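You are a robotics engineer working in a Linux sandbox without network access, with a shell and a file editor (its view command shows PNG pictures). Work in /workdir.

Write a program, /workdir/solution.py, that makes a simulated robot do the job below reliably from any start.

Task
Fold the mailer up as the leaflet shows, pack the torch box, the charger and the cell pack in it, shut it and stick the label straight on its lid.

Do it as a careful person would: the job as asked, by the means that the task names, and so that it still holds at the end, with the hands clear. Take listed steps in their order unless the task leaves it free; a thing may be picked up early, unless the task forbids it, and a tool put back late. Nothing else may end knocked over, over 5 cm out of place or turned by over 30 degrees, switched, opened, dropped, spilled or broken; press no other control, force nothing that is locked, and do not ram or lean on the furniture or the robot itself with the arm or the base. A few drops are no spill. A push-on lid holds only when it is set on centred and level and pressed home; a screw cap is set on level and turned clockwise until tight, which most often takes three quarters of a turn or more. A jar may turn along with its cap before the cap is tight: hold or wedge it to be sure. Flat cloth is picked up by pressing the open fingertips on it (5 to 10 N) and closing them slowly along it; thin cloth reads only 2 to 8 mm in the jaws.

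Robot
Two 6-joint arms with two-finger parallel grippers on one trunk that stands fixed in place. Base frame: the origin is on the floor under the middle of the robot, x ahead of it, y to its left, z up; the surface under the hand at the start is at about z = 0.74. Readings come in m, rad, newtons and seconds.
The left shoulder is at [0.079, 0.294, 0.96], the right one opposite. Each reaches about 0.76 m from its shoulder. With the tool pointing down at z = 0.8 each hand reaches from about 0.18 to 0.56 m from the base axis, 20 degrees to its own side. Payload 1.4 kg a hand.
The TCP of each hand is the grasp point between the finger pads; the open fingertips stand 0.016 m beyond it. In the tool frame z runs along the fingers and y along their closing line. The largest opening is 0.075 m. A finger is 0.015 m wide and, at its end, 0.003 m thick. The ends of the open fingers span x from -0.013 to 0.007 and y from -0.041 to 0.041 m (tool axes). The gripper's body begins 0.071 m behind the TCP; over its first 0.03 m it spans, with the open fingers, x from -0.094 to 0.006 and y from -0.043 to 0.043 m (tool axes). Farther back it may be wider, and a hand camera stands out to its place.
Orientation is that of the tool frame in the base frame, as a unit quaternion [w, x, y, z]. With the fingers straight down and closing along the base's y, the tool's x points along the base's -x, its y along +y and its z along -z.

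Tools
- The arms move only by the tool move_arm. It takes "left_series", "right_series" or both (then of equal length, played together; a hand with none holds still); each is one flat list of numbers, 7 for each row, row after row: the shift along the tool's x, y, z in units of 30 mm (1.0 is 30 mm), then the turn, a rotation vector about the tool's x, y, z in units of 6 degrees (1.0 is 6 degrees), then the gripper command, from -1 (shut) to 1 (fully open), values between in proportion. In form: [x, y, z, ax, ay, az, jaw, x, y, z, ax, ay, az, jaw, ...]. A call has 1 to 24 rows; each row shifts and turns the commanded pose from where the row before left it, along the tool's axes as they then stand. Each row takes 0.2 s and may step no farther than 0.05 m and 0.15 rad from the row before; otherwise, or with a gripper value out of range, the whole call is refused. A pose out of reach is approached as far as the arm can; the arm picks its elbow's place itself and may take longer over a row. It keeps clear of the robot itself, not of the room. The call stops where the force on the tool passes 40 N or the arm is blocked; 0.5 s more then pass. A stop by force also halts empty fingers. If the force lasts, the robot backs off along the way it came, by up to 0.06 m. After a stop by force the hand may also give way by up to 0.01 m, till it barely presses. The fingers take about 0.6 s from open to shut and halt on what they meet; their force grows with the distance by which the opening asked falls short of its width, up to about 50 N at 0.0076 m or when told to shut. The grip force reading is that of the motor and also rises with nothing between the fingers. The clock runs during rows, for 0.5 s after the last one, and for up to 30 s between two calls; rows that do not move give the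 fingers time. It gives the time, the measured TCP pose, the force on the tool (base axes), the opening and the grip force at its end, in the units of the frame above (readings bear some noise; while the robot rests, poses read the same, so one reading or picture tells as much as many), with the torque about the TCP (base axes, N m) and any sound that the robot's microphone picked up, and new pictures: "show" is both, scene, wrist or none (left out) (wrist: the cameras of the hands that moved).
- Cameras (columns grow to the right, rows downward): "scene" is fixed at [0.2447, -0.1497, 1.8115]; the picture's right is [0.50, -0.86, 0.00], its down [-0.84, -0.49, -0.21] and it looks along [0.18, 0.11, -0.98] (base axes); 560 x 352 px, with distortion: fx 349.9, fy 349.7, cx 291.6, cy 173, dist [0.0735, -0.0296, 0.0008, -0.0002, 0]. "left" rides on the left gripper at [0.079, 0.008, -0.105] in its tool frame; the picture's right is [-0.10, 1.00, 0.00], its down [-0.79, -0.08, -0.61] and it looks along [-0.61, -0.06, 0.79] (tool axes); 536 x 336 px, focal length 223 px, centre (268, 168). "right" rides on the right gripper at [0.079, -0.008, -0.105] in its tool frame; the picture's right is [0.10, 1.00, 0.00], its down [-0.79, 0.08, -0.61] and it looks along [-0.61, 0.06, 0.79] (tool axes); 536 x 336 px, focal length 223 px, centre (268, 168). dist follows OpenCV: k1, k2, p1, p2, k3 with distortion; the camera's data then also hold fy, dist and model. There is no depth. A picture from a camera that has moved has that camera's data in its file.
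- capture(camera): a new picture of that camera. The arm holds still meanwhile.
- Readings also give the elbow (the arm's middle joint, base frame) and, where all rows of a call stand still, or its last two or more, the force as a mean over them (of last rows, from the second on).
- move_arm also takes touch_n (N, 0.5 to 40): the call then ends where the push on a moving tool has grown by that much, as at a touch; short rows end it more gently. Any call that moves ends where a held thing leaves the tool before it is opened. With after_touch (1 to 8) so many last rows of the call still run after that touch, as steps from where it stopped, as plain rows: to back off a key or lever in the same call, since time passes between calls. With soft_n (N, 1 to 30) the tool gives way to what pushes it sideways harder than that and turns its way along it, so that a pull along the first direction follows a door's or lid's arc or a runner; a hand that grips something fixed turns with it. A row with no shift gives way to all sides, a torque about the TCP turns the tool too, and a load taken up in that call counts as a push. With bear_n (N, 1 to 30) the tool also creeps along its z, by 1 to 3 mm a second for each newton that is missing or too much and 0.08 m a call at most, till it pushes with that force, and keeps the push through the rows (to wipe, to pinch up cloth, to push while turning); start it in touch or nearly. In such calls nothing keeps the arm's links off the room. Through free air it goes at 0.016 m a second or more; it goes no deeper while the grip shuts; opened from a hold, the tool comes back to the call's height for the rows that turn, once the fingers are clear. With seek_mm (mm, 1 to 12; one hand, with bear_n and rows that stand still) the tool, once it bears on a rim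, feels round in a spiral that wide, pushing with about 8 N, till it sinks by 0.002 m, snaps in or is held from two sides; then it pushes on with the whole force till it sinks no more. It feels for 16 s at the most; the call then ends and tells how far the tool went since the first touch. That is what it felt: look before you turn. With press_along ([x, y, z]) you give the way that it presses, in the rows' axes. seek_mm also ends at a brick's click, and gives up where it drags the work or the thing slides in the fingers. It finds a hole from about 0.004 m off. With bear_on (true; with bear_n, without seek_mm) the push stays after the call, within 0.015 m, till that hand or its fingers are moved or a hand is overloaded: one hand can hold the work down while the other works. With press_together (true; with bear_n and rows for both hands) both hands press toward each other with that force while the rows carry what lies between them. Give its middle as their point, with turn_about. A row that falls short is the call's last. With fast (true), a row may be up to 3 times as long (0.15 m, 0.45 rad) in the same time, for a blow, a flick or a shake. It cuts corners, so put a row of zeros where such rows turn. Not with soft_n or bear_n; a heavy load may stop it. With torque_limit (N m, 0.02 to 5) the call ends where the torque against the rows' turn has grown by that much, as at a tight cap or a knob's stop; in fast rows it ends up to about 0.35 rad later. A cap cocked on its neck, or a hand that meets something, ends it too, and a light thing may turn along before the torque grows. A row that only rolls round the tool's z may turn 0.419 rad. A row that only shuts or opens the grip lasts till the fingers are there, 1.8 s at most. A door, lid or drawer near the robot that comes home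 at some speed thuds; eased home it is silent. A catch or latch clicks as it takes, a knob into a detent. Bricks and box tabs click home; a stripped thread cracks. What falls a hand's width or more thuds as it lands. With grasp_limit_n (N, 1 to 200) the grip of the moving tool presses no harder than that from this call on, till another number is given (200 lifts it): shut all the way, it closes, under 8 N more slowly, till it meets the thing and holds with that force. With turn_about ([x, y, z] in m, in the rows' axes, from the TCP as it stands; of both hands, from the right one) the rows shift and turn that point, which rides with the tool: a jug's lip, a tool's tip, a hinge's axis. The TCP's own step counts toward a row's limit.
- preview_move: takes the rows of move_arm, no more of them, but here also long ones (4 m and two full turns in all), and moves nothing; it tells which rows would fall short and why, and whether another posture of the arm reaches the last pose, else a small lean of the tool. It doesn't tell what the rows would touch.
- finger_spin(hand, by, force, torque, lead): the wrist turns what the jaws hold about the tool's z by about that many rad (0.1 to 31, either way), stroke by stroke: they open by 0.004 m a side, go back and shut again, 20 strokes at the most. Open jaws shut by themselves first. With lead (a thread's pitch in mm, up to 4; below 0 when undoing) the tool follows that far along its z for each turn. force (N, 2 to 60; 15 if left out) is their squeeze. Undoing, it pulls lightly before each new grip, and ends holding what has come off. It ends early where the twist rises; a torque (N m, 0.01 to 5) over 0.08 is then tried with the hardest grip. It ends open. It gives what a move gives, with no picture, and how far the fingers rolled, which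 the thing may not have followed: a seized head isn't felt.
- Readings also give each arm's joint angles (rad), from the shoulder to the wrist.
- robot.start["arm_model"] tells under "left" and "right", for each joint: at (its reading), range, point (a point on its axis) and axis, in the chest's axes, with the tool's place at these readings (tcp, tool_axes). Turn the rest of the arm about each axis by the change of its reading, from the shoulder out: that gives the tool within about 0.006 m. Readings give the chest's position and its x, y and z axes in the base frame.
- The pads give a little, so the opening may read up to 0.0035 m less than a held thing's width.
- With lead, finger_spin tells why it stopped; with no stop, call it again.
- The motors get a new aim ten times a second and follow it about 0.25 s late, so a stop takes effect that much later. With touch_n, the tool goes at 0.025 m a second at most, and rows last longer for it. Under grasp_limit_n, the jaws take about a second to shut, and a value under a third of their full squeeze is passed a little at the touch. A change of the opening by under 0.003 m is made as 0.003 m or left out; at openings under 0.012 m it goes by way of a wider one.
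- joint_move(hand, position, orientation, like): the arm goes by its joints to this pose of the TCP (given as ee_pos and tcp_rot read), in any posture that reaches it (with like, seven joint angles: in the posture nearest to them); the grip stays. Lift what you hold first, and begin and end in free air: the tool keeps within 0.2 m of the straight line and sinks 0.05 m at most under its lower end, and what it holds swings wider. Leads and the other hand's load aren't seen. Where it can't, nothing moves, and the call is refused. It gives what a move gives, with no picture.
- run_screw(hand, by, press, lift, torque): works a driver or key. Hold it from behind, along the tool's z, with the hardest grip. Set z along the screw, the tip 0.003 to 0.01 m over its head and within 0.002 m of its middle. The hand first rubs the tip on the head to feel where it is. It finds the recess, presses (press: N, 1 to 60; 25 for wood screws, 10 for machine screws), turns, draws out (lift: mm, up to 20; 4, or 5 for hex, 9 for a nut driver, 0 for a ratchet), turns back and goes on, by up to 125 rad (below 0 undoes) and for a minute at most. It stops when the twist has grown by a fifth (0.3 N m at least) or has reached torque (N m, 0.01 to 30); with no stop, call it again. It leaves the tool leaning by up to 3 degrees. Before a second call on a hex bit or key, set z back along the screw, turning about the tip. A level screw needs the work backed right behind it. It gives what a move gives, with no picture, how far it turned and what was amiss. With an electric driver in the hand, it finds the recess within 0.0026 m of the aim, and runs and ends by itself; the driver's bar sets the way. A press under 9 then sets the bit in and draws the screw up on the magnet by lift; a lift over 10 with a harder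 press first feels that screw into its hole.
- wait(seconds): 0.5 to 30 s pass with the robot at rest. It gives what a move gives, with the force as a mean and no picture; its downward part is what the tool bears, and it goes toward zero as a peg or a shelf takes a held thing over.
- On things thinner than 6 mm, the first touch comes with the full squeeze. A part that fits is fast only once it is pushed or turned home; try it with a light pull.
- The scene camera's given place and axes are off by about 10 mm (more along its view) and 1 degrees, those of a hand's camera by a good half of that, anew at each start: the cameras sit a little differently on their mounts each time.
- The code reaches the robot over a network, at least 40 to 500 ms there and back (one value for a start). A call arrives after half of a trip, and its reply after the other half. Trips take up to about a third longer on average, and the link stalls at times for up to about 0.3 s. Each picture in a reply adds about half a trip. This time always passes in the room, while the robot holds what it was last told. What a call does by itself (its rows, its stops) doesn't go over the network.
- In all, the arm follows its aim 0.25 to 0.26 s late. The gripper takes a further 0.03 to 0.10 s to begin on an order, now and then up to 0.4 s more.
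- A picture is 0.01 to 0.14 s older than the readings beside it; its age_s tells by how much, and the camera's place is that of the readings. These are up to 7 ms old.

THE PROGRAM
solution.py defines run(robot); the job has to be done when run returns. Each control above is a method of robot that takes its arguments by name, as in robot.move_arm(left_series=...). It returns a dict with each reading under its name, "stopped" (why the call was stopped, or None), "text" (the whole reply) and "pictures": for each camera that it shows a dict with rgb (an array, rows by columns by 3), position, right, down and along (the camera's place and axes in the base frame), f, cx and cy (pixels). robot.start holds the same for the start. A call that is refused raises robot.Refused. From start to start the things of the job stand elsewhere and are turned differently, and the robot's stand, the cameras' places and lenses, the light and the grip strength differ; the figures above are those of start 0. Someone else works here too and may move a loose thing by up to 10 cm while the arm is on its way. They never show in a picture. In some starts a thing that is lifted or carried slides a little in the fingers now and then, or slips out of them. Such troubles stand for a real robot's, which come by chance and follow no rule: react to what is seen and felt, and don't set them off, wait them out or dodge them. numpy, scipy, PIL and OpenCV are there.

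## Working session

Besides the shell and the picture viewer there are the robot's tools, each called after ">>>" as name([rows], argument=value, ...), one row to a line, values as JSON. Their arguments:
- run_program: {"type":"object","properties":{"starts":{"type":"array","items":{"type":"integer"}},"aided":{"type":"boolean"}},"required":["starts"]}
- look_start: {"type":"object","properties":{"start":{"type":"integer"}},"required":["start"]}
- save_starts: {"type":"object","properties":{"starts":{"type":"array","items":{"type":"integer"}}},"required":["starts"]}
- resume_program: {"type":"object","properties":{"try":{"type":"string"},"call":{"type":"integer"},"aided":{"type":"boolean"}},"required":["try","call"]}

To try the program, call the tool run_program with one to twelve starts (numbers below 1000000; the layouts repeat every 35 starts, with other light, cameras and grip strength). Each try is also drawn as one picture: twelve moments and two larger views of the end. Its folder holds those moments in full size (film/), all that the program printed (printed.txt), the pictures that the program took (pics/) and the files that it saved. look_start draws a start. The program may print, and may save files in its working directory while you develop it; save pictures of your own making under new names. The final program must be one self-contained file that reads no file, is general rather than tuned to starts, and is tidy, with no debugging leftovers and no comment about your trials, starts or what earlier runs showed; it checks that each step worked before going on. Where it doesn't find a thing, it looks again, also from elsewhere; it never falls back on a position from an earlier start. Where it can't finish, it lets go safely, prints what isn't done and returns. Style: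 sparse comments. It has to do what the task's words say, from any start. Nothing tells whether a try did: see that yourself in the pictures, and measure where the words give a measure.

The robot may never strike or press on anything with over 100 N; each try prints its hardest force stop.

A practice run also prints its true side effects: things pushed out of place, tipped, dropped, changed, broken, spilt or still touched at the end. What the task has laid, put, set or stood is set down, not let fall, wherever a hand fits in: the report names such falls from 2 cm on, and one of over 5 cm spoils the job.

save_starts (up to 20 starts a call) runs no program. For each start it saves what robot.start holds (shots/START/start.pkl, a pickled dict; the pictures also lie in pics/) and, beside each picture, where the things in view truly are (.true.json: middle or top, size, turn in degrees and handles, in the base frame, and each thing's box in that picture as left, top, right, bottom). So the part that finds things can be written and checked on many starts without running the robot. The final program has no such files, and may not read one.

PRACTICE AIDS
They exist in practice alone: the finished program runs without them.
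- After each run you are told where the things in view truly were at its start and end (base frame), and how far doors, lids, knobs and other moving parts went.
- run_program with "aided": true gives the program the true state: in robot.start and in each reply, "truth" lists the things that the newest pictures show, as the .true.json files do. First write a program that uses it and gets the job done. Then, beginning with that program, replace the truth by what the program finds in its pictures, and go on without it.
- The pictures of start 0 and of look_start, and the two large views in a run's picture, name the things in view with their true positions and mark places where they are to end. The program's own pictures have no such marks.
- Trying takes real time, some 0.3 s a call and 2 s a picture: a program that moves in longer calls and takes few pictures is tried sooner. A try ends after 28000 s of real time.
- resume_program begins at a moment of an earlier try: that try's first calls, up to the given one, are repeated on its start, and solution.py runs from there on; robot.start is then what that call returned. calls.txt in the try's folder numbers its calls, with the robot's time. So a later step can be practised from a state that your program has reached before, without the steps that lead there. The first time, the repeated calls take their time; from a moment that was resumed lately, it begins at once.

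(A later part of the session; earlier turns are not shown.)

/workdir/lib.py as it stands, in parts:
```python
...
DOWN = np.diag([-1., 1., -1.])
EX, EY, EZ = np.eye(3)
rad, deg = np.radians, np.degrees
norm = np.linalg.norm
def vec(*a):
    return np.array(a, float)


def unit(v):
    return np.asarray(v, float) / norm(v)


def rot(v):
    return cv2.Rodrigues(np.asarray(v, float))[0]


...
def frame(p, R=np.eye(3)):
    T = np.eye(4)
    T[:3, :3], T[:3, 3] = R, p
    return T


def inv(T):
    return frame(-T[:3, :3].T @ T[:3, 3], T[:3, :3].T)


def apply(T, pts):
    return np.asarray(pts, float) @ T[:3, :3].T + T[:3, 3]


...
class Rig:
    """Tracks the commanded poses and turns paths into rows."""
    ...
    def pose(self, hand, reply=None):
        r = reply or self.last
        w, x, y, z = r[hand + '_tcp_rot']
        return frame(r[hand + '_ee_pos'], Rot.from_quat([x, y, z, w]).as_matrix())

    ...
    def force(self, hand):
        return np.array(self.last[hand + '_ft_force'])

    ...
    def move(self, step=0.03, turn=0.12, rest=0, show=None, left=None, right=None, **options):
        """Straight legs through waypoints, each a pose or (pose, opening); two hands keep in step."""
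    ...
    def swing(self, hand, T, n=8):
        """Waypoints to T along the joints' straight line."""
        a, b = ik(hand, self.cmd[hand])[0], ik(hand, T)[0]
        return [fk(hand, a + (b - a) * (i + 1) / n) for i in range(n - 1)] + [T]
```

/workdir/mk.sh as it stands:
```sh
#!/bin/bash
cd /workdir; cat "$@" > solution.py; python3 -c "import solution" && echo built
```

>>> run_program(starts=[0], aided=true)

```text
start 0: the program ran to its end; ended at 62 s after 28 calls; force stops 0; side effects: none; picture: runs/004_start0/film.png
truly, at the start (base frame, m): mailer middle [0.419, 0.027, 0.741], turned -66.0 degrees; torch box middle [0.417, 0.414, 0.753], turned -135.0 degrees; mailer inside top [0.423, 0.028, 0.743], turned -66.0 degrees; charger middle [0.429, 0.304, 0.751], turned -2.0 degrees; cell pack middle [0.34, -0.338, 0.752], turned -29.0 degrees; label middle [0.506, -0.351, 0.815], turned -66.0 degrees; mailer left inner wall middle [0.339, 0.209, 0.741], turned to 0.0 degrees (shut 90.0, open 0.0); mailer left wall top middle [0.353, 0.178, 0.741], turned to 0.0 degrees (shut 90.0, open 0.0); mailer left outer wall middle [0.367, 0.146, 0.741], turned to 0.0 degrees (shut 90.0, open 0.0); mailer right front ear middle [0.384, -0.122, 0.741], turned to -0.0 degrees (shut 90.0, open 0.0); mailer left front ear middle [0.286, 0.102, 0.741], turned to -0.0 degrees (shut 90.0, open 0.0); mailer left back ear middle [0.454, 0.176, 0.741], turned to 0.0 degrees (shut 90.0, open 0.0); mailer front wall middle [0.334, -0.01, 0.741], turned to 0.0 degrees (shut 90.0, open 0.0); mailer right outer wall middle [0.471, -0.092, 0.741], turned to 0.0 degrees (shut 90.0, open 0.0); mailer right wall top middle [0.485, -0.124, 0.741],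 turned to 0.0 degrees (shut 90.0, open 0.0); mailer right inner wall middle [0.499, -0.156, 0.741], turned to 0.0 degrees (shut 90.0, open 0.0)
truly, at the end (base frame, m): mailer middle [0.419, 0.027, 0.741], turned -66.0 degrees; mailer inside top [0.423, 0.028, 0.743], turned -66.0 degrees; charger middle [0.429, 0.304, 0.751], turned -2.0 degrees; cell pack middle [0.34, -0.338, 0.752], turned -29.0 degrees; label middle [0.506, -0.351, 0.815], turned -66.0 degrees; mailer left back ear middle [0.454, 0.176, 0.741], turned to 0.0 degrees (shut 90.0, open 0.0); mailer left lid wing middle [0.545, 0.202, 0.741], turned to 0.0 degrees (shut 90.0, open 0.0); mailer back wall middle [0.505, 0.064, 0.741], turned to -0.0 degrees (shut 90.0, open 0.0); mailer left outer wall middle [0.367, 0.146, 0.741], turned to 0.0 degrees (shut 90.0, open 0.0); mailer lid middle [0.588, 0.101, 0.741], turned to -0.0 degrees (shut 90.0, open 0.0); mailer left wall top middle [0.353, 0.178, 0.741], turned to 0.0 degrees (shut 90.0, open 0.0); mailer left inner wall middle [0.339, 0.209, 0.741], turned to 0.0 degrees (shut 90.0, open 0.0); mailer tuck flap middle [0.669, 0.136, 0.741], turned to -0.0 degrees (shut 90.0, open 0.0); mailer left front ear middle [0.286, 0.102, 0.741], turned to -0.0 degrees (shut 90.0, open 0.0); mailer right back ear middle [0.552, -0.048, 0.741], turned to 0.0 degrees (shut 90.0, open 0.0); mailer right lid wing middle [0.633, 0.0, 0.741], turned to 0.0 degrees (shut 90.0, open 0.0)
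truly, parts that move: mailer left inner wall turns from 90 (shut) to 0 (open) degrees: 0 at the start, 0 to 0 on the way, 0 at the end; mailer left wall top turns from 90 (shut) to 0 (open) degrees: 0 at the start, 0 to 0 on the way, 0 at the end; mailer left outer wall turns from 90 (shut) to 0 (open) degrees: 0 at the start, 0 to 0 on the way, 0 at the end; mailer right front ear turns from 90 (shut) to 0 (open) degrees: -0 at the start, -0 to -0 on the way, -0 at the end; mailer left front ear turns from 90 (shut) to 0 (open) degrees: -0 at the start, -0 to -0 on the way, -0 at the end; mailer left back ear turns from 90 (shut) to 0 (open) degrees: 0 at the start, 0 to 0 on the way, 0 at the end; mailer front wall turns from 90 (shut) to 0 (open) degrees: 0 at the start, 0 to 0 on the way, 0 at the end; mailer right outer wall turns from 90 (shut) to 0 (open) degrees: 0 at the start, 0 to 0 on the way, 0 at the end
left margin 0.12 [0.3  0.45 1.  ] [-1.1 -0.1 -0.6] [0.3438 0.     0.1146] None
right margin 0.37 [ 0.55 -0.2   0.98] [-2.5  1.9  0.7] [ 0.3621  0.0794 -0.0079] None
right margin 0.1 [ 0.74 -0.19  0.89] [-0.4  1.5  3.9] [-0.1005  0.1065 -0.2949] None
right margin 0.12 [ 0.72 -0.08  0.89] [ 0.1 -1.8  0. ] [ 0.1624  0.2644 -0.3261] None
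right margin 0.37 [ 0.55 -0.2   0.98] [ 3.1  0.7 -4.6] [-0.1275  0.1889  0.8   ] None
right margin 0.73 [ 0.4 -0.1  1. ] [ 3.7 -1.5 -1.7] [-0.1927  0.4231 -0.5807] None
left margin 0.43 [0.38 0.1  0.88] [-2.9 -0.4  1.4] [-0.3438  0.6875 -0.2292] None
left margin 0.42 [0.38 0.1  0.88] [-0.7  1.7  0.4] [-0.0647  0.1487  0.2631] None
left margin 0.46 [0.38 0.1  0.88] [-0.7  1.5 -3.4] [0.324  0.4864 0.4406] None
left margin 0.43 [0.38 0.1  0.88] [ 0.4  1.  -1.1] [0.4292 0.4431 0.2985] None
left margin 0.48 [0.38 0.1  0.88] [-1.5 -0.4  0.9] [ 0.1862 -0.176  -0.4834] None
left margin 0.43 [0.38 0.1  0.88] [0.1 1.5 0.3] [-0.1146 -0.3438  0.573 ] None
left margin 0.46 [0.38 0.1  0.88] [-0.7 -0.2 -3.2] [0.4857 0.4861 0.3593] None
right margin 0.12 [ 0.3  -0.45  1.  ] [0.7 1.2 0.5] [ 0.     -0.4584  0.3438] None
left margin 0.45 [0.35 0.15 0.9 ] [ 1.7 -0.1 -1.2] [ 0.1949  0.1665 -0.2144] None
left margin 0.7 [0.35 0.15 0.83] [1.7 0.6 2.2] [-0.0446 -0.1055 -0.0641] None
left margin 0.36 [0.3  0.05 0.85] [1.3 3.3 1.2] [-0.0464 -0.1923 -0.2611] None
left margin 0.34 [0.42 0.1  0.85] [ 0.4  0.3 -0.3] [-0.15   -0.3053 -0.3652] None
left margin 0.68 [0.35 0.2  0.82] [-2.7 -0.2 -1.8] [-0.1632  0.7402  0.2044] None
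left margin 0.2 [0.48 0.15 0.83] [0.6 1.  1. ] [-0.3123 -0.5323  0.2802] None
```

```bash
cd /workdir; ls runs/004_start0/pics/*.png; cat > mont.py <<'E'
import sys,cv2,numpy as np,glob
# usage: mont.py out scale cols files...   (wrist pictures are turned by 180 deg)
out,s,c=sys.argv[1],float(sys.argv[2]),int(sys.argv[3]); fs=sys.argv[4:]
ims=[]
for f in fs:
    im=cv2.imread(f)
    if f.endswith(('left.png','right.png')): im=im[::-1,::-1]
    im=cv2.resize(im,None,fx=s,fy=s,interpolation=cv2.INTER_CUBIC if s>1 else cv2.INTER_AREA)
    cv2.putText(im,f.split('/')[-1][:-4],(3,14),0,.5,(0,0,255),1)
    ims.append(im)
H=max(i.shape[0] for i in ims);W=max(i.shape[1] for i in ims)
ims=[cv2.copyMakeBorder(i,0,H-i.shape[0],0,W-i.shape[1],0) for i in ims]
while len(ims)%c: ims.append(ims[0]*0)
cv2.imwrite(out,np.vstack([np.hstack(ims[i:i+c]) for i in range(0,len(ims),c)]))
E
P=runs/004_start0/pics; F=($(ls $P/*.png | tail -n +4)); python3 mont.py v/a.png 2.5 1 ${F[@]:0:2};  python3 mont.py v/b.png 1.1 3 ${F[@]:2:9}; python3 mont.py v/c.png 1.5 2 ${F[@]:11:6}
```

```text
runs/004_start0/pics/000_left.png
runs/004_start0/pics/000_right.png
runs/004_start0/pics/000_scene.png
runs/004_start0/pics/004_right.png
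runs/004_start0/pics/005_right.png
runs/004_start0/pics/011_right.png
runs/004_start0/pics/013_right.png
runs/004_start0/pics/015_right.png
runs/004_start0/pics/018_right.png
runs/004_start0/pics/022_right.png
runs/004_start0/pics/023_left.png
runs/004_start0/pics/025_right.png
runs/004_start0/pics/026_left.png
runs/004_start0/pics/027_right.png
runs/004_start0/pics/030_left.png
runs/004_start0/pics/031_left.png
runs/004_start0/pics/032_left.png
runs/004_start0/pics/034_left.png
runs/004_start0/pics/035_left.png
runs/004_start0/pics/036_left.png
```

View /workdir/v/a.png

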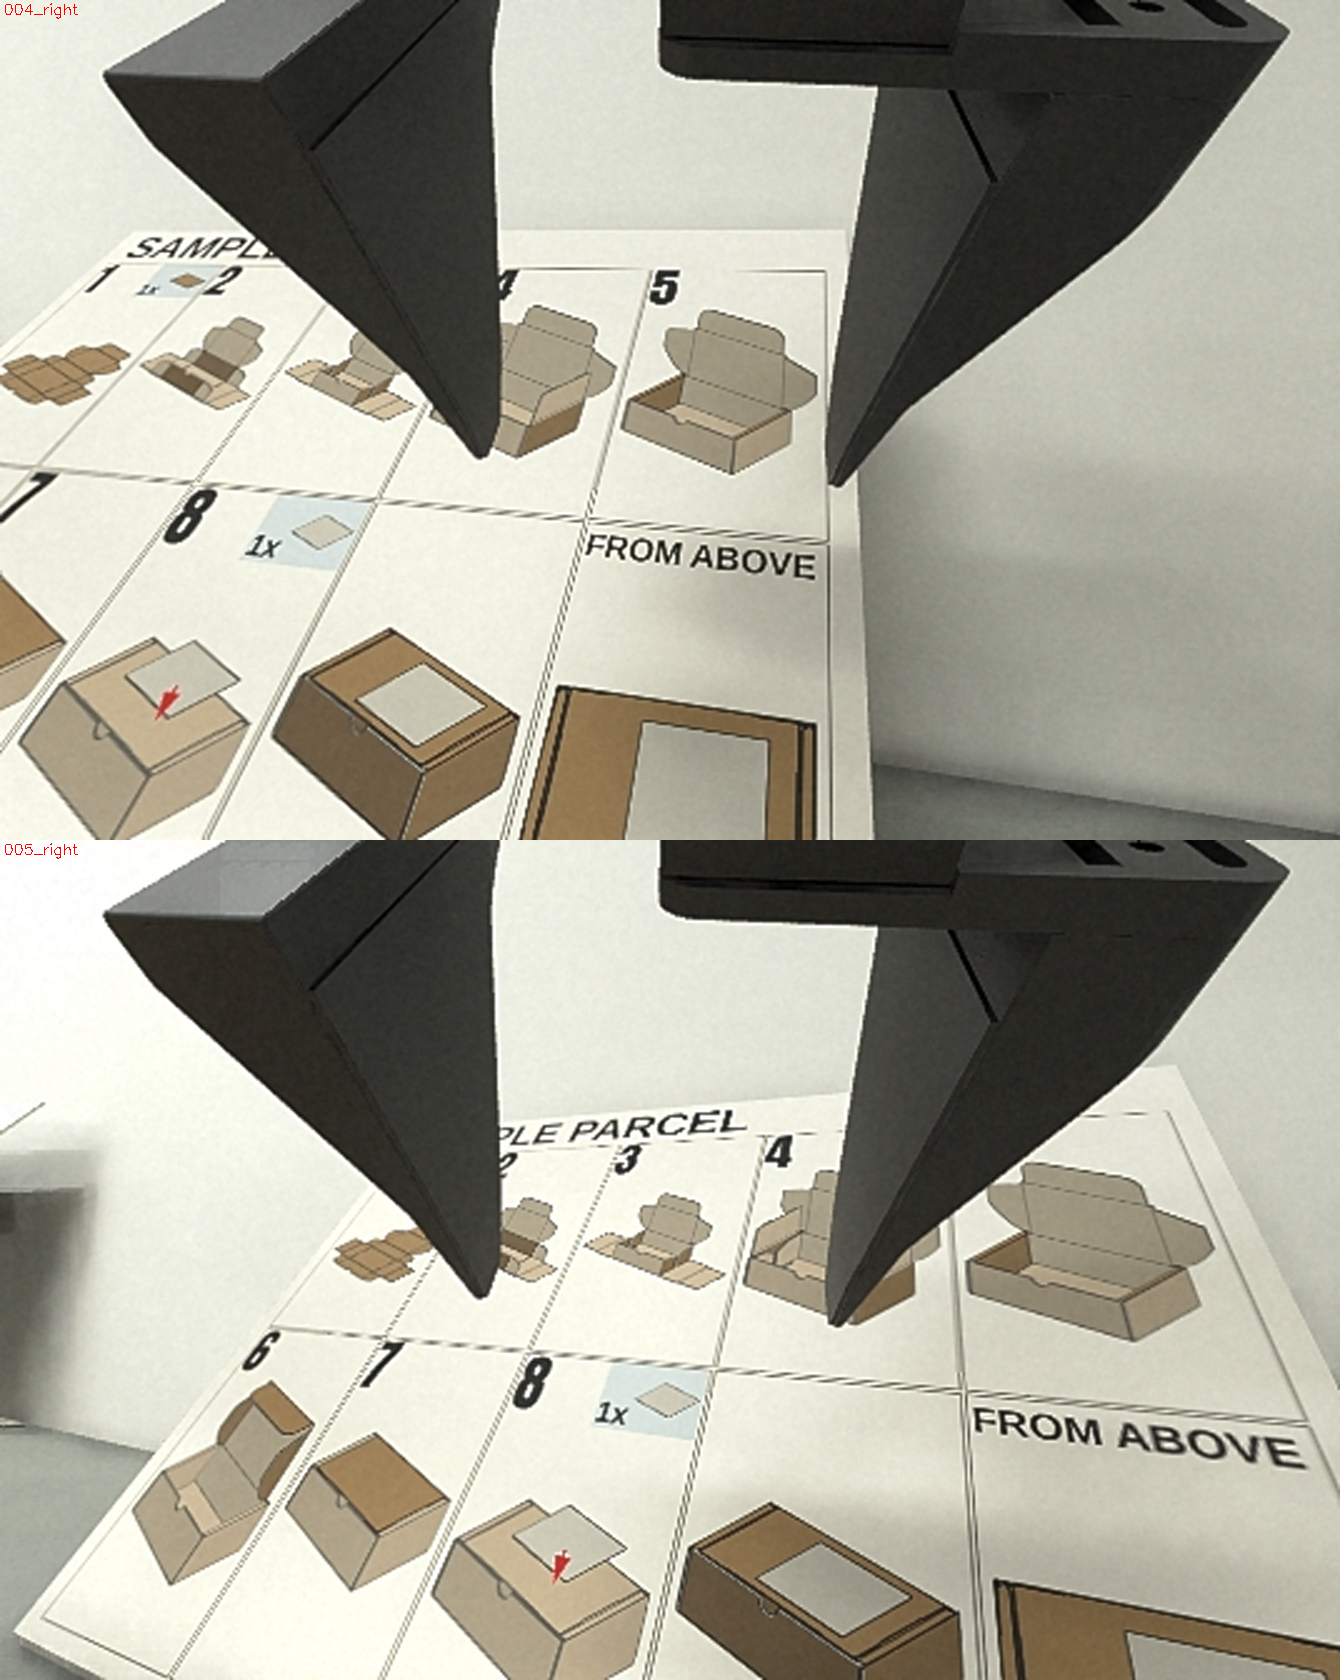

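View /workdir/v/b.png

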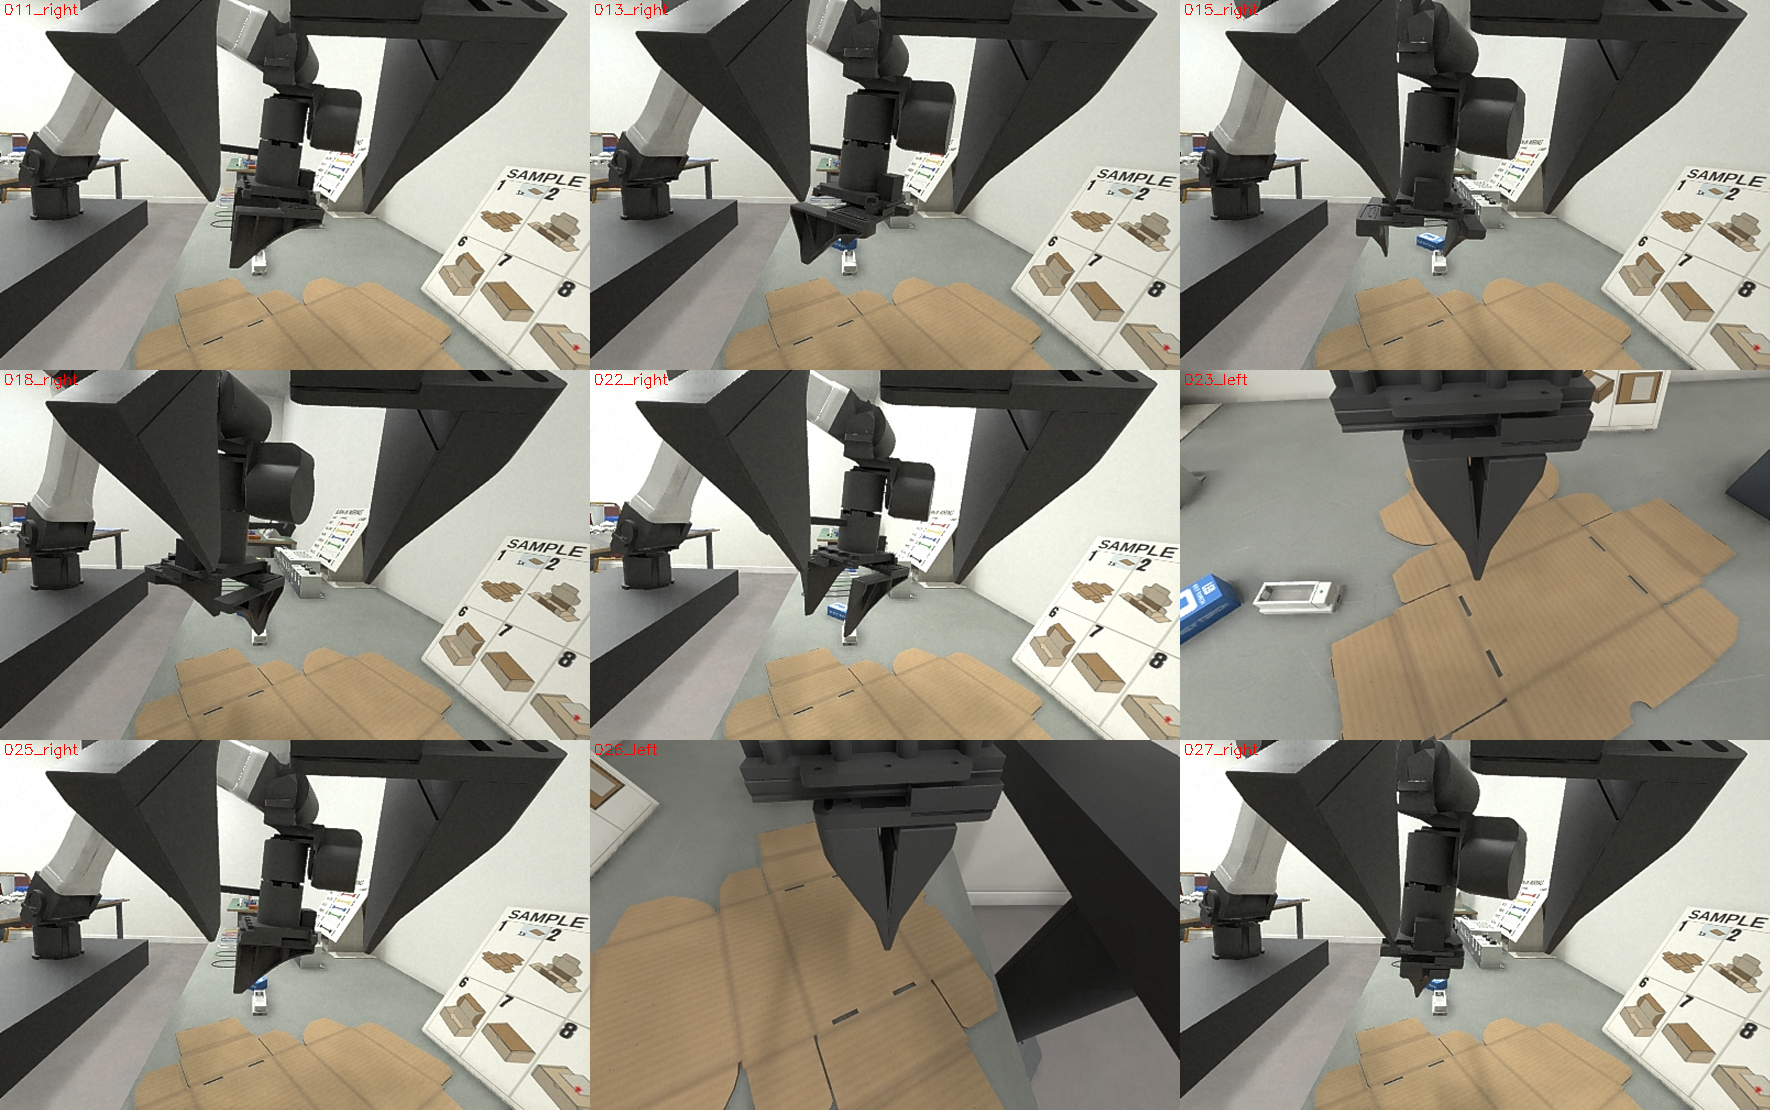

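View /workdir/v/c.png

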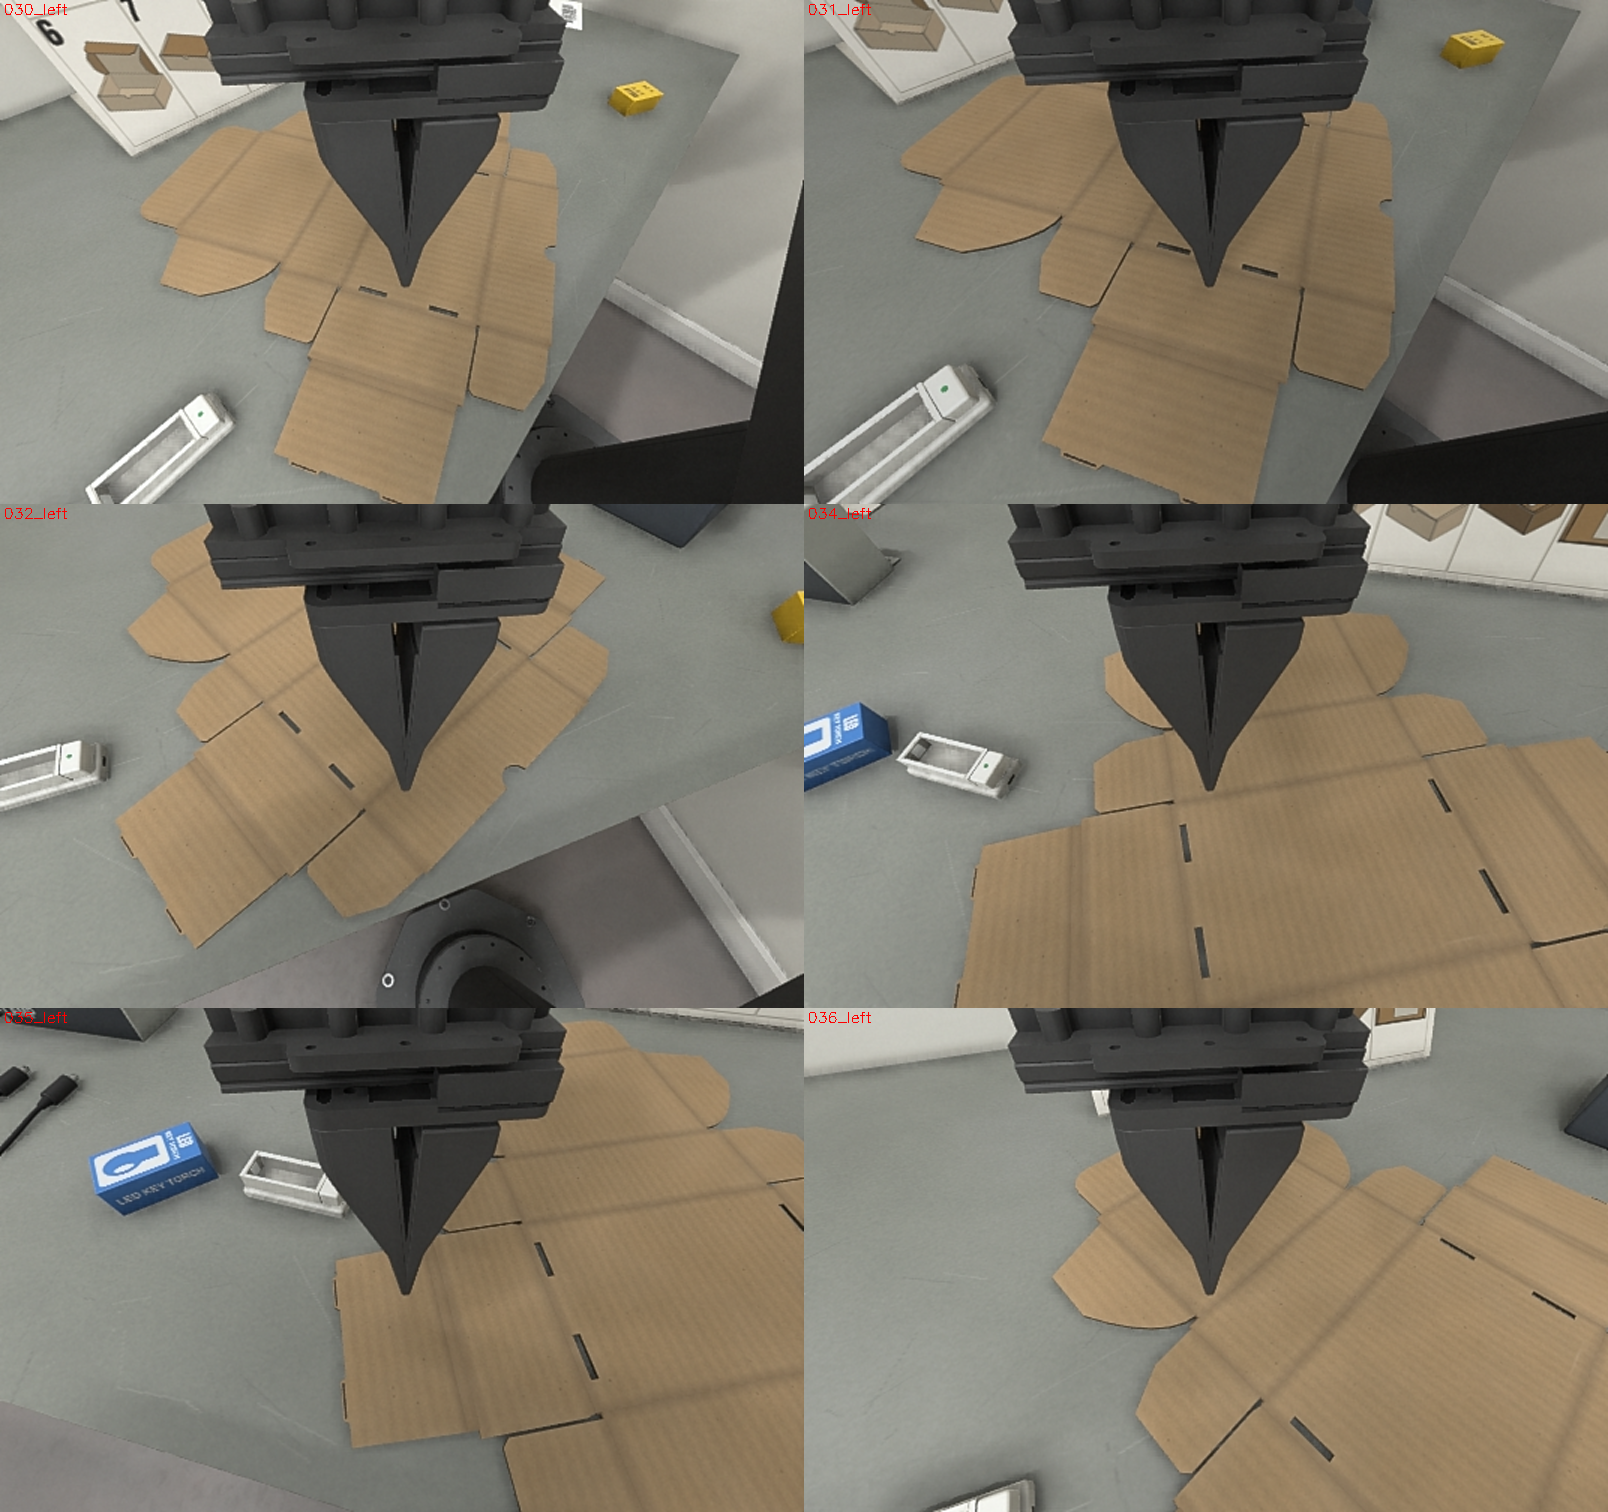

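```bash
cd /workdir
cat > dev.py <<'E'
import json,pickle,glob,sys
from lib import *
np.set_printoptions(precision=4,suppress=True,linewidth=170)
def load(f):
    p=json.load(open(f[:-4]+'.json')); p['rgb']=cv2.imread(f)[:,:,::-1].copy()
    for k in ('position','right','down','along'): p[k]=np.array(p[k])
    return p
def camT(p):
    U,_,V=np.linalg.svd(np.c_[p['right'],p['down'],p['along']]); return frame(p['position'],U@V)
def proj(p,T,X):
    c=apply(inv(T),X); x=c[...,:2]/c[...,2:]
    if 'dist' in p:
        k1,k2,p1,p2,k3=p['dist']; r=(x**2).sum(-1,keepdims=True); a,b=x[...,:1],x[...,1:]
        x=x*(1+k1*r+k2*r*r)+np.concatenate([2*p1*a*b+p2*(r+2*a*a),p1*(r+2*b*b)+2*p2*a*b],-1)
    return x*[p['f'],p.get('fy',p['f'])]+[p['cx'],p['cy']]
def rectify(p,T,M,u0=-250,u1=250,v0=-140,v1=320,s=2,z=.003):
    U,V=np.meshgrid(np.arange(u0,u1,1/s),np.arange(v1,v0,-1/s))
    X=apply(M,np.stack([U/1000,V/1000,U*0+z],-1)); uv=proj(p,T,X).astype(np.float32)
    return cv2.remap(p['rgb'],uv[...,0],uv[...,1],cv2.INTER_CUBIC)
E
python3 -c "
from dev import *
M=frame([.419,.027,.74],rot(EZ*rad(-66.3)))
ims=[]
for n in ('002_scene','023_left','030_left','032_left','034_left','036_left'):
    p=load(f'runs/00{3 if n[4]==\"s\" else 4}_start0/pics/{n}.png'); im=rectify(p,camT(p),M,s=1)
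    for u in (-98,98): cv2.line(im,(250+u,0),(250+u,460),(255,0,0))
    for v in (-61,61): cv2.line(im,(0,320-v),(500,320-v),(255,0,0))
    ims.append(im)
cv2.imwrite('v/a.png',np.vstack([np.hstack(ims[:3]),np.hstack(ims[3:])])[:,:,::-1])
"
```

```text
(no output)
```

View /workdir/v/a.png

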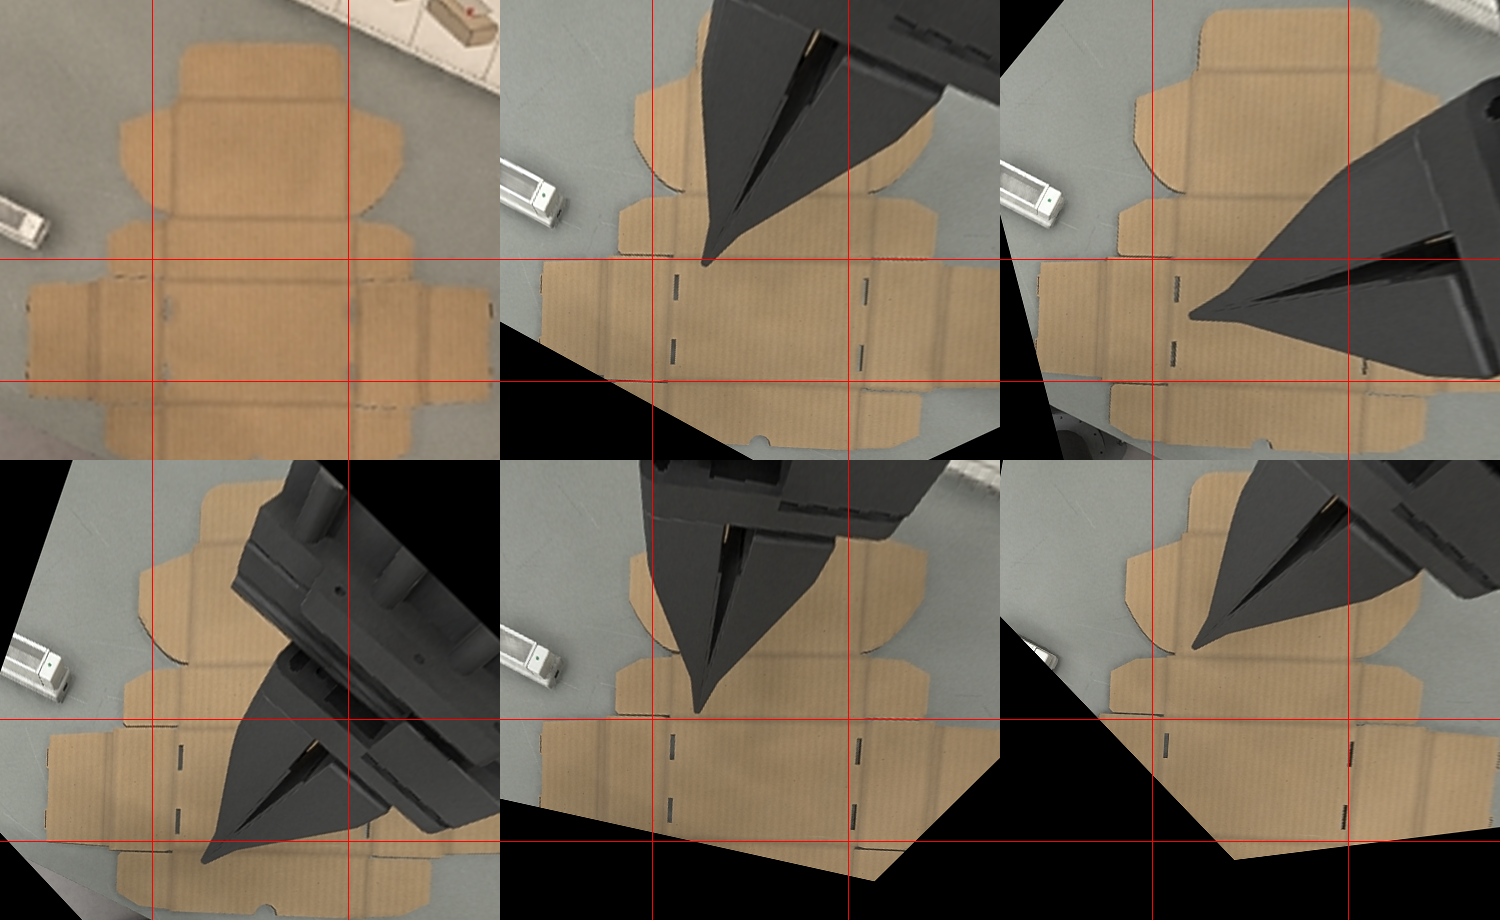

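```bash
cd /workdir; cat > outl.py <<'E'
from dev import *
from scipy.ndimage import gaussian_filter,map_coordinates
M=frame([.419,.027,.74],rot(EZ*rad(-66.3)))
cre=[((-98.3,-55),(-98.3,55)),((98.3,-55),(98.3,55)),((-85,-61.5),(85,-61.5)),((-85,61.5),(85,61.5)),((-80,124.2),(80,124.2)),((-70,244),(70,244)),
((-164.8,-50),(-164.8,50)),((164.8,-50),(164.8,50)),((-87,135),(-87,225)),((87,135),(87,225)),((-95,70),(-95,115)),((95,70),(95,115)),((-95,-70),(-95,-115)),((95,-70),(95,-115))]
cre=cre[2:]
P=[];N=[];I=[]
for k,(a,b) in enumerate(cre):
    a,b=vec(*a),vec(*b);n=int(norm(b-a)/25)+1
    for i in range(n): P.append((a+(b-a)*i/n,a+(b-a)*(i+1)/n))
ims=[]
for n,off in (('023_left',(17,0)),('030_left',(17,0)),('031_left',(17,0)),('032_left',(22,-8)),('034_left',(14,-2)),('036_left',(10,-2)),('035_left',(14,-2))):
    p=load(f'runs/004_start0/pics/{n}.png'); T=inv(M)@camT(p); T[:2,3]-=np.array(off)/1000
    g=p['rgb'].astype(float).sum(2); card=(p['rgb'][...,0].astype(float)-p['rgb'][...,2])>25
    for rng in (14,12,8,6,5,4):
        X=[];Y=[];Nn=[]
        for a,b in P:
            t=unit(b-a);nn=vec(-t[1],t[0]); s=np.arange(-rng-6,rng+6.1,.25)
            pts=a+np.linspace(0,1,25)[:,None,None]*(b-a)+s[None,:,None]*nn
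            uv=proj(p,T,np.concatenate([pts/1000,pts[...,:1]*0+.003],-1))
            ok=map_coordinates(card*1.,[uv[...,1],uv[...,0]],order=1)
            if ok.mean()<.97: continue
            pr=gaussian_filter(map_coordinates(g,[uv[...,1],uv[...,0]],order=1).mean(0),4)
            r=(pr[:-40]+pr[40:])/2-pr[20:-20]; j=r.argmax()
            if r[j]<8: continue
            m=(a+b)/2+s[20+j]*nn
            Y.append(proj(p,T,vec(*m/1000,.003)));X.append((a+b)/2);Nn.append(nn)
        X,Y,Nn=map(np.array,(X,Y,Nn))
        def res(x):
            U=T@frame(x[:3],rot(x[3:])); r=np.c_[(Y-[p['cx'],p['cy']])/p['f'],np.ones(len(Y))]@U[:3,:3].T
            q=U[:3,3]+r*((.003-U[2,3])/r[:,2:]); return np.r_[((q[:,:2]*1000-X)*Nn).sum(1),x[:3]*30,x[3:]*5]
        o=least_squares(res,np.zeros(6),loss='soft_l1',f_scale=.5); T=T@frame(o.x[:3],rot(o.x[3:]))
    print(n,len(X),np.median(abs(o.fun[:-6])))
    im=rectify(p,T,np.eye(4),s=3,u0=-240,u1=240,v0=-135,v1=310).astype(float)
    dark=cv2.erode((cv2.GaussianBlur(im.max(2),(0,0),5)>95).astype(np.uint8),np.ones((25,25)))
    U,V=np.meshgrid(np.arange(-240,240,1/3),np.arange(310,-135,-1/3)); d=np.sqrt((U/1000-T[0,3])**2+(V/1000-T[1,3])**2+T[2,3]**2)
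    ims.append((im,dark/d**14))
num=sum(i*w[...,None] for i,w in ims);den=sum(w for i,w in ims)+1e-9
num=num+num[:,::-1];den=den+den[:,::-1]
im=(num/den[...,None]).astype(np.uint8)[:,:750].copy()
for u in range(-240,10,20):
    cv2.line(im,((u+240)*3,0),((u+240)*3,2000),(0,0,255));cv2.putText(im,str(u),((u+240)*3+2,12),0,.4,(255,255,0))
for v in range(-120,310,20):
    cv2.line(im,(0,(310-v)*3),(2000,(310-v)*3),(0,0,255));cv2.putText(im,str(v),(2,(310-v)*3-2),0,.4,(255,255,0))
cv2.imwrite('v/a.png',im[:,:,::-1])
E
python3 outl.py
```

```text
023_left 34 0.4456310183121772
030_left 36 0.2267995069559099
031_left 33 0.26886040813155887
032_left 24 0.710054456110143
034_left 29 0.2652440715795308
036_left 31 0.20734162787964294
035_left 33 0.18324603125255123
```

View /workdir/v/a.png

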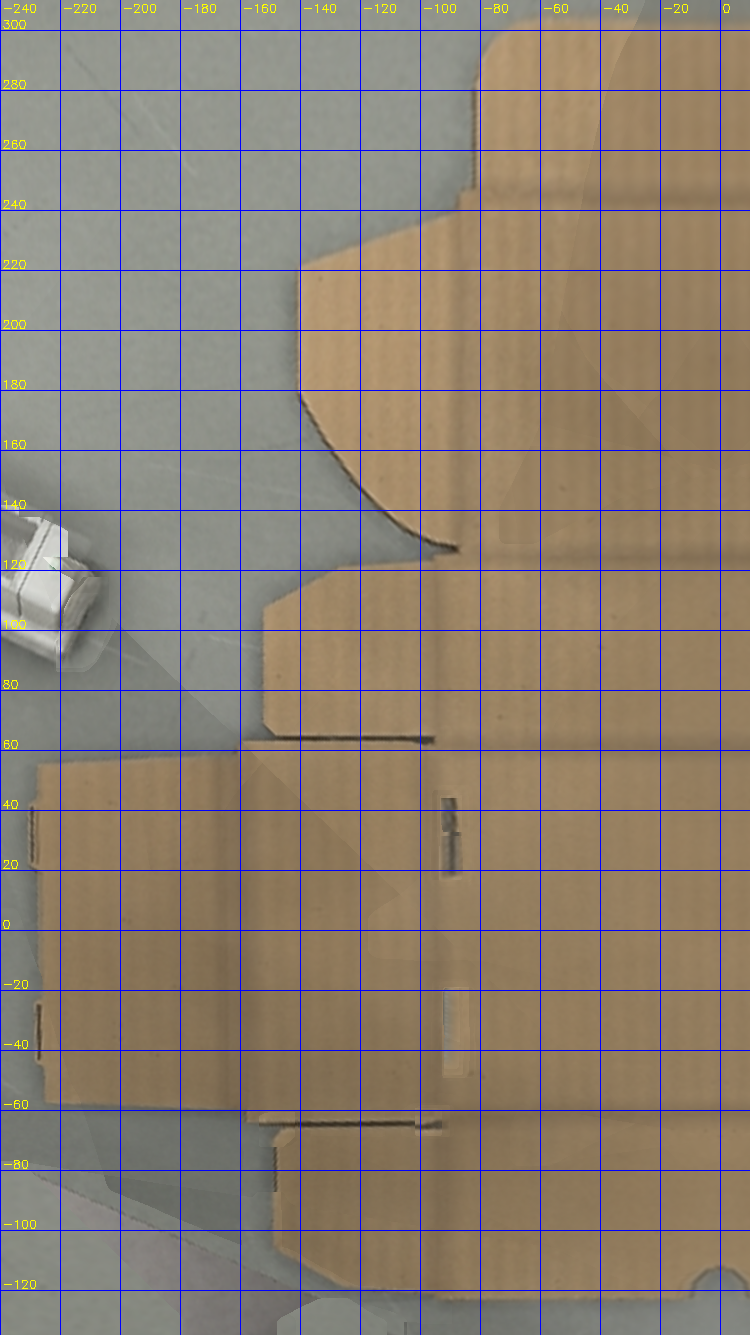

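```bash
cd /workdir
cat > xl.py <<'E'


TIP = vec(0.003, 0, 0.016)
np.set_printoptions(precision=4,suppress=True,linewidth=170)
def aim(az,tilt,roll=0): return rot(EZ*rad(az))@rot(-EY*rad(tilt))@DOWN@rot(EZ*rad(roll))
def tipat(p,R,tip=TIP): return frame(np.array(p)-R@tip,R)
def truth(r): return {t['name']:t for t in (r['truth']['things'] if isinstance(r['truth'],dict) else r['truth'])}
SHORT={'left inner wall':'Li','left wall top':'Lt','left outer wall':'Lo','right inner wall':'Ri','right wall top':'Rt','right outer wall':'Ro','front wall':'F','back wall':'B','lid':'lid','tuck flap':'tuck','left front ear':'eLF','right front ear':'eRF','left back ear':'eLB','right back ear':'eRB','left lid wing':'wL','right lid wing':'wR'}
def angles(r):
    t=truth(r); s=' '.join(f"{v}={t['mailer '+k]['now']:.0f}" for k,v in SHORT.items() if 'mailer '+k in t and abs(t['mailer '+k]['now'])>.5)
    if 'mailer' in t: s+=f" | {t['mailer']['centre']} y{t['mailer']['yaw']} t{t['mailer']['tilt']}"
    return s
def trueM(r):
    t=truth(r)['mailer']; return frame([*t['centre'][:2],.74],rot(EZ*rad(t['yaw'])))
def log(g,h,M,tag=''):
    T=g.pose(h); print(f'{tag:10s}',h[0],'tip',np.round(apply(inv(M)@T,TIP)*1000,1),'cmd',np.round(apply(inv(M)@g.cmd[h],TIP)*1000,1),'F',np.round(M[:3,:3].T@g.force(h),1),g.last['stopped'] or '',angles(g.last) if 'truth' in g.last else '', *[l for l in g.last['text'].split('\n') if 'sound' in l or 'heard' in l or 'short' in l])
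E
cat > e2.py <<'E'


def run(robot):
    g=Rig(robot); M=trueM(robot.start); yaw=truth(robot.start)['mailer']['yaw']+90
    P=lambda u,v,z: apply(M,vec(u,v,z)/1000)
    Rr=aim(yaw+60,15); Rl=aim(yaw-90,30)
    g.move(left=[(T,0) for T in g.swing('left',tipat(P(-245,0,30),Rl))],right=[(T,0) for T in g.swing('right',tipat(P(30,0,30),Rr))],show='scene')
    log(g,'right',M); log(g,'left',M)
    for z in (12,8,4,0,-4,-8,-12):
        g.move(right=tipat(P(30,0,z),Rr),left=tipat(P(-245,0,max(z,-4)),Rl),rest=2); log(g,'right',M);log(g,'left',M)
    for u in (-235,-230,-225,-220,-215):
        g.move(left=tipat(P(u,0,-3),Rl),rest=2); log(g,'left',M)
    for a in (4,8,15,30,45,60):
        g.move(left=tipat(P(-98-117*np.cos(rad(a)),0,117*np.sin(rad(a))-3),Rl),rest=2,show='scene' if a in (8,30) else None,step=.01); log(g,'left',M)
    g.move(left=tipat(P(-260,0,120),Rl),rest=2,show='both'); log(g,'left',M)
    print(g.last['text'][:1500])
E
./mk.sh lib.py xl.py e2.py
```

```text
built
```

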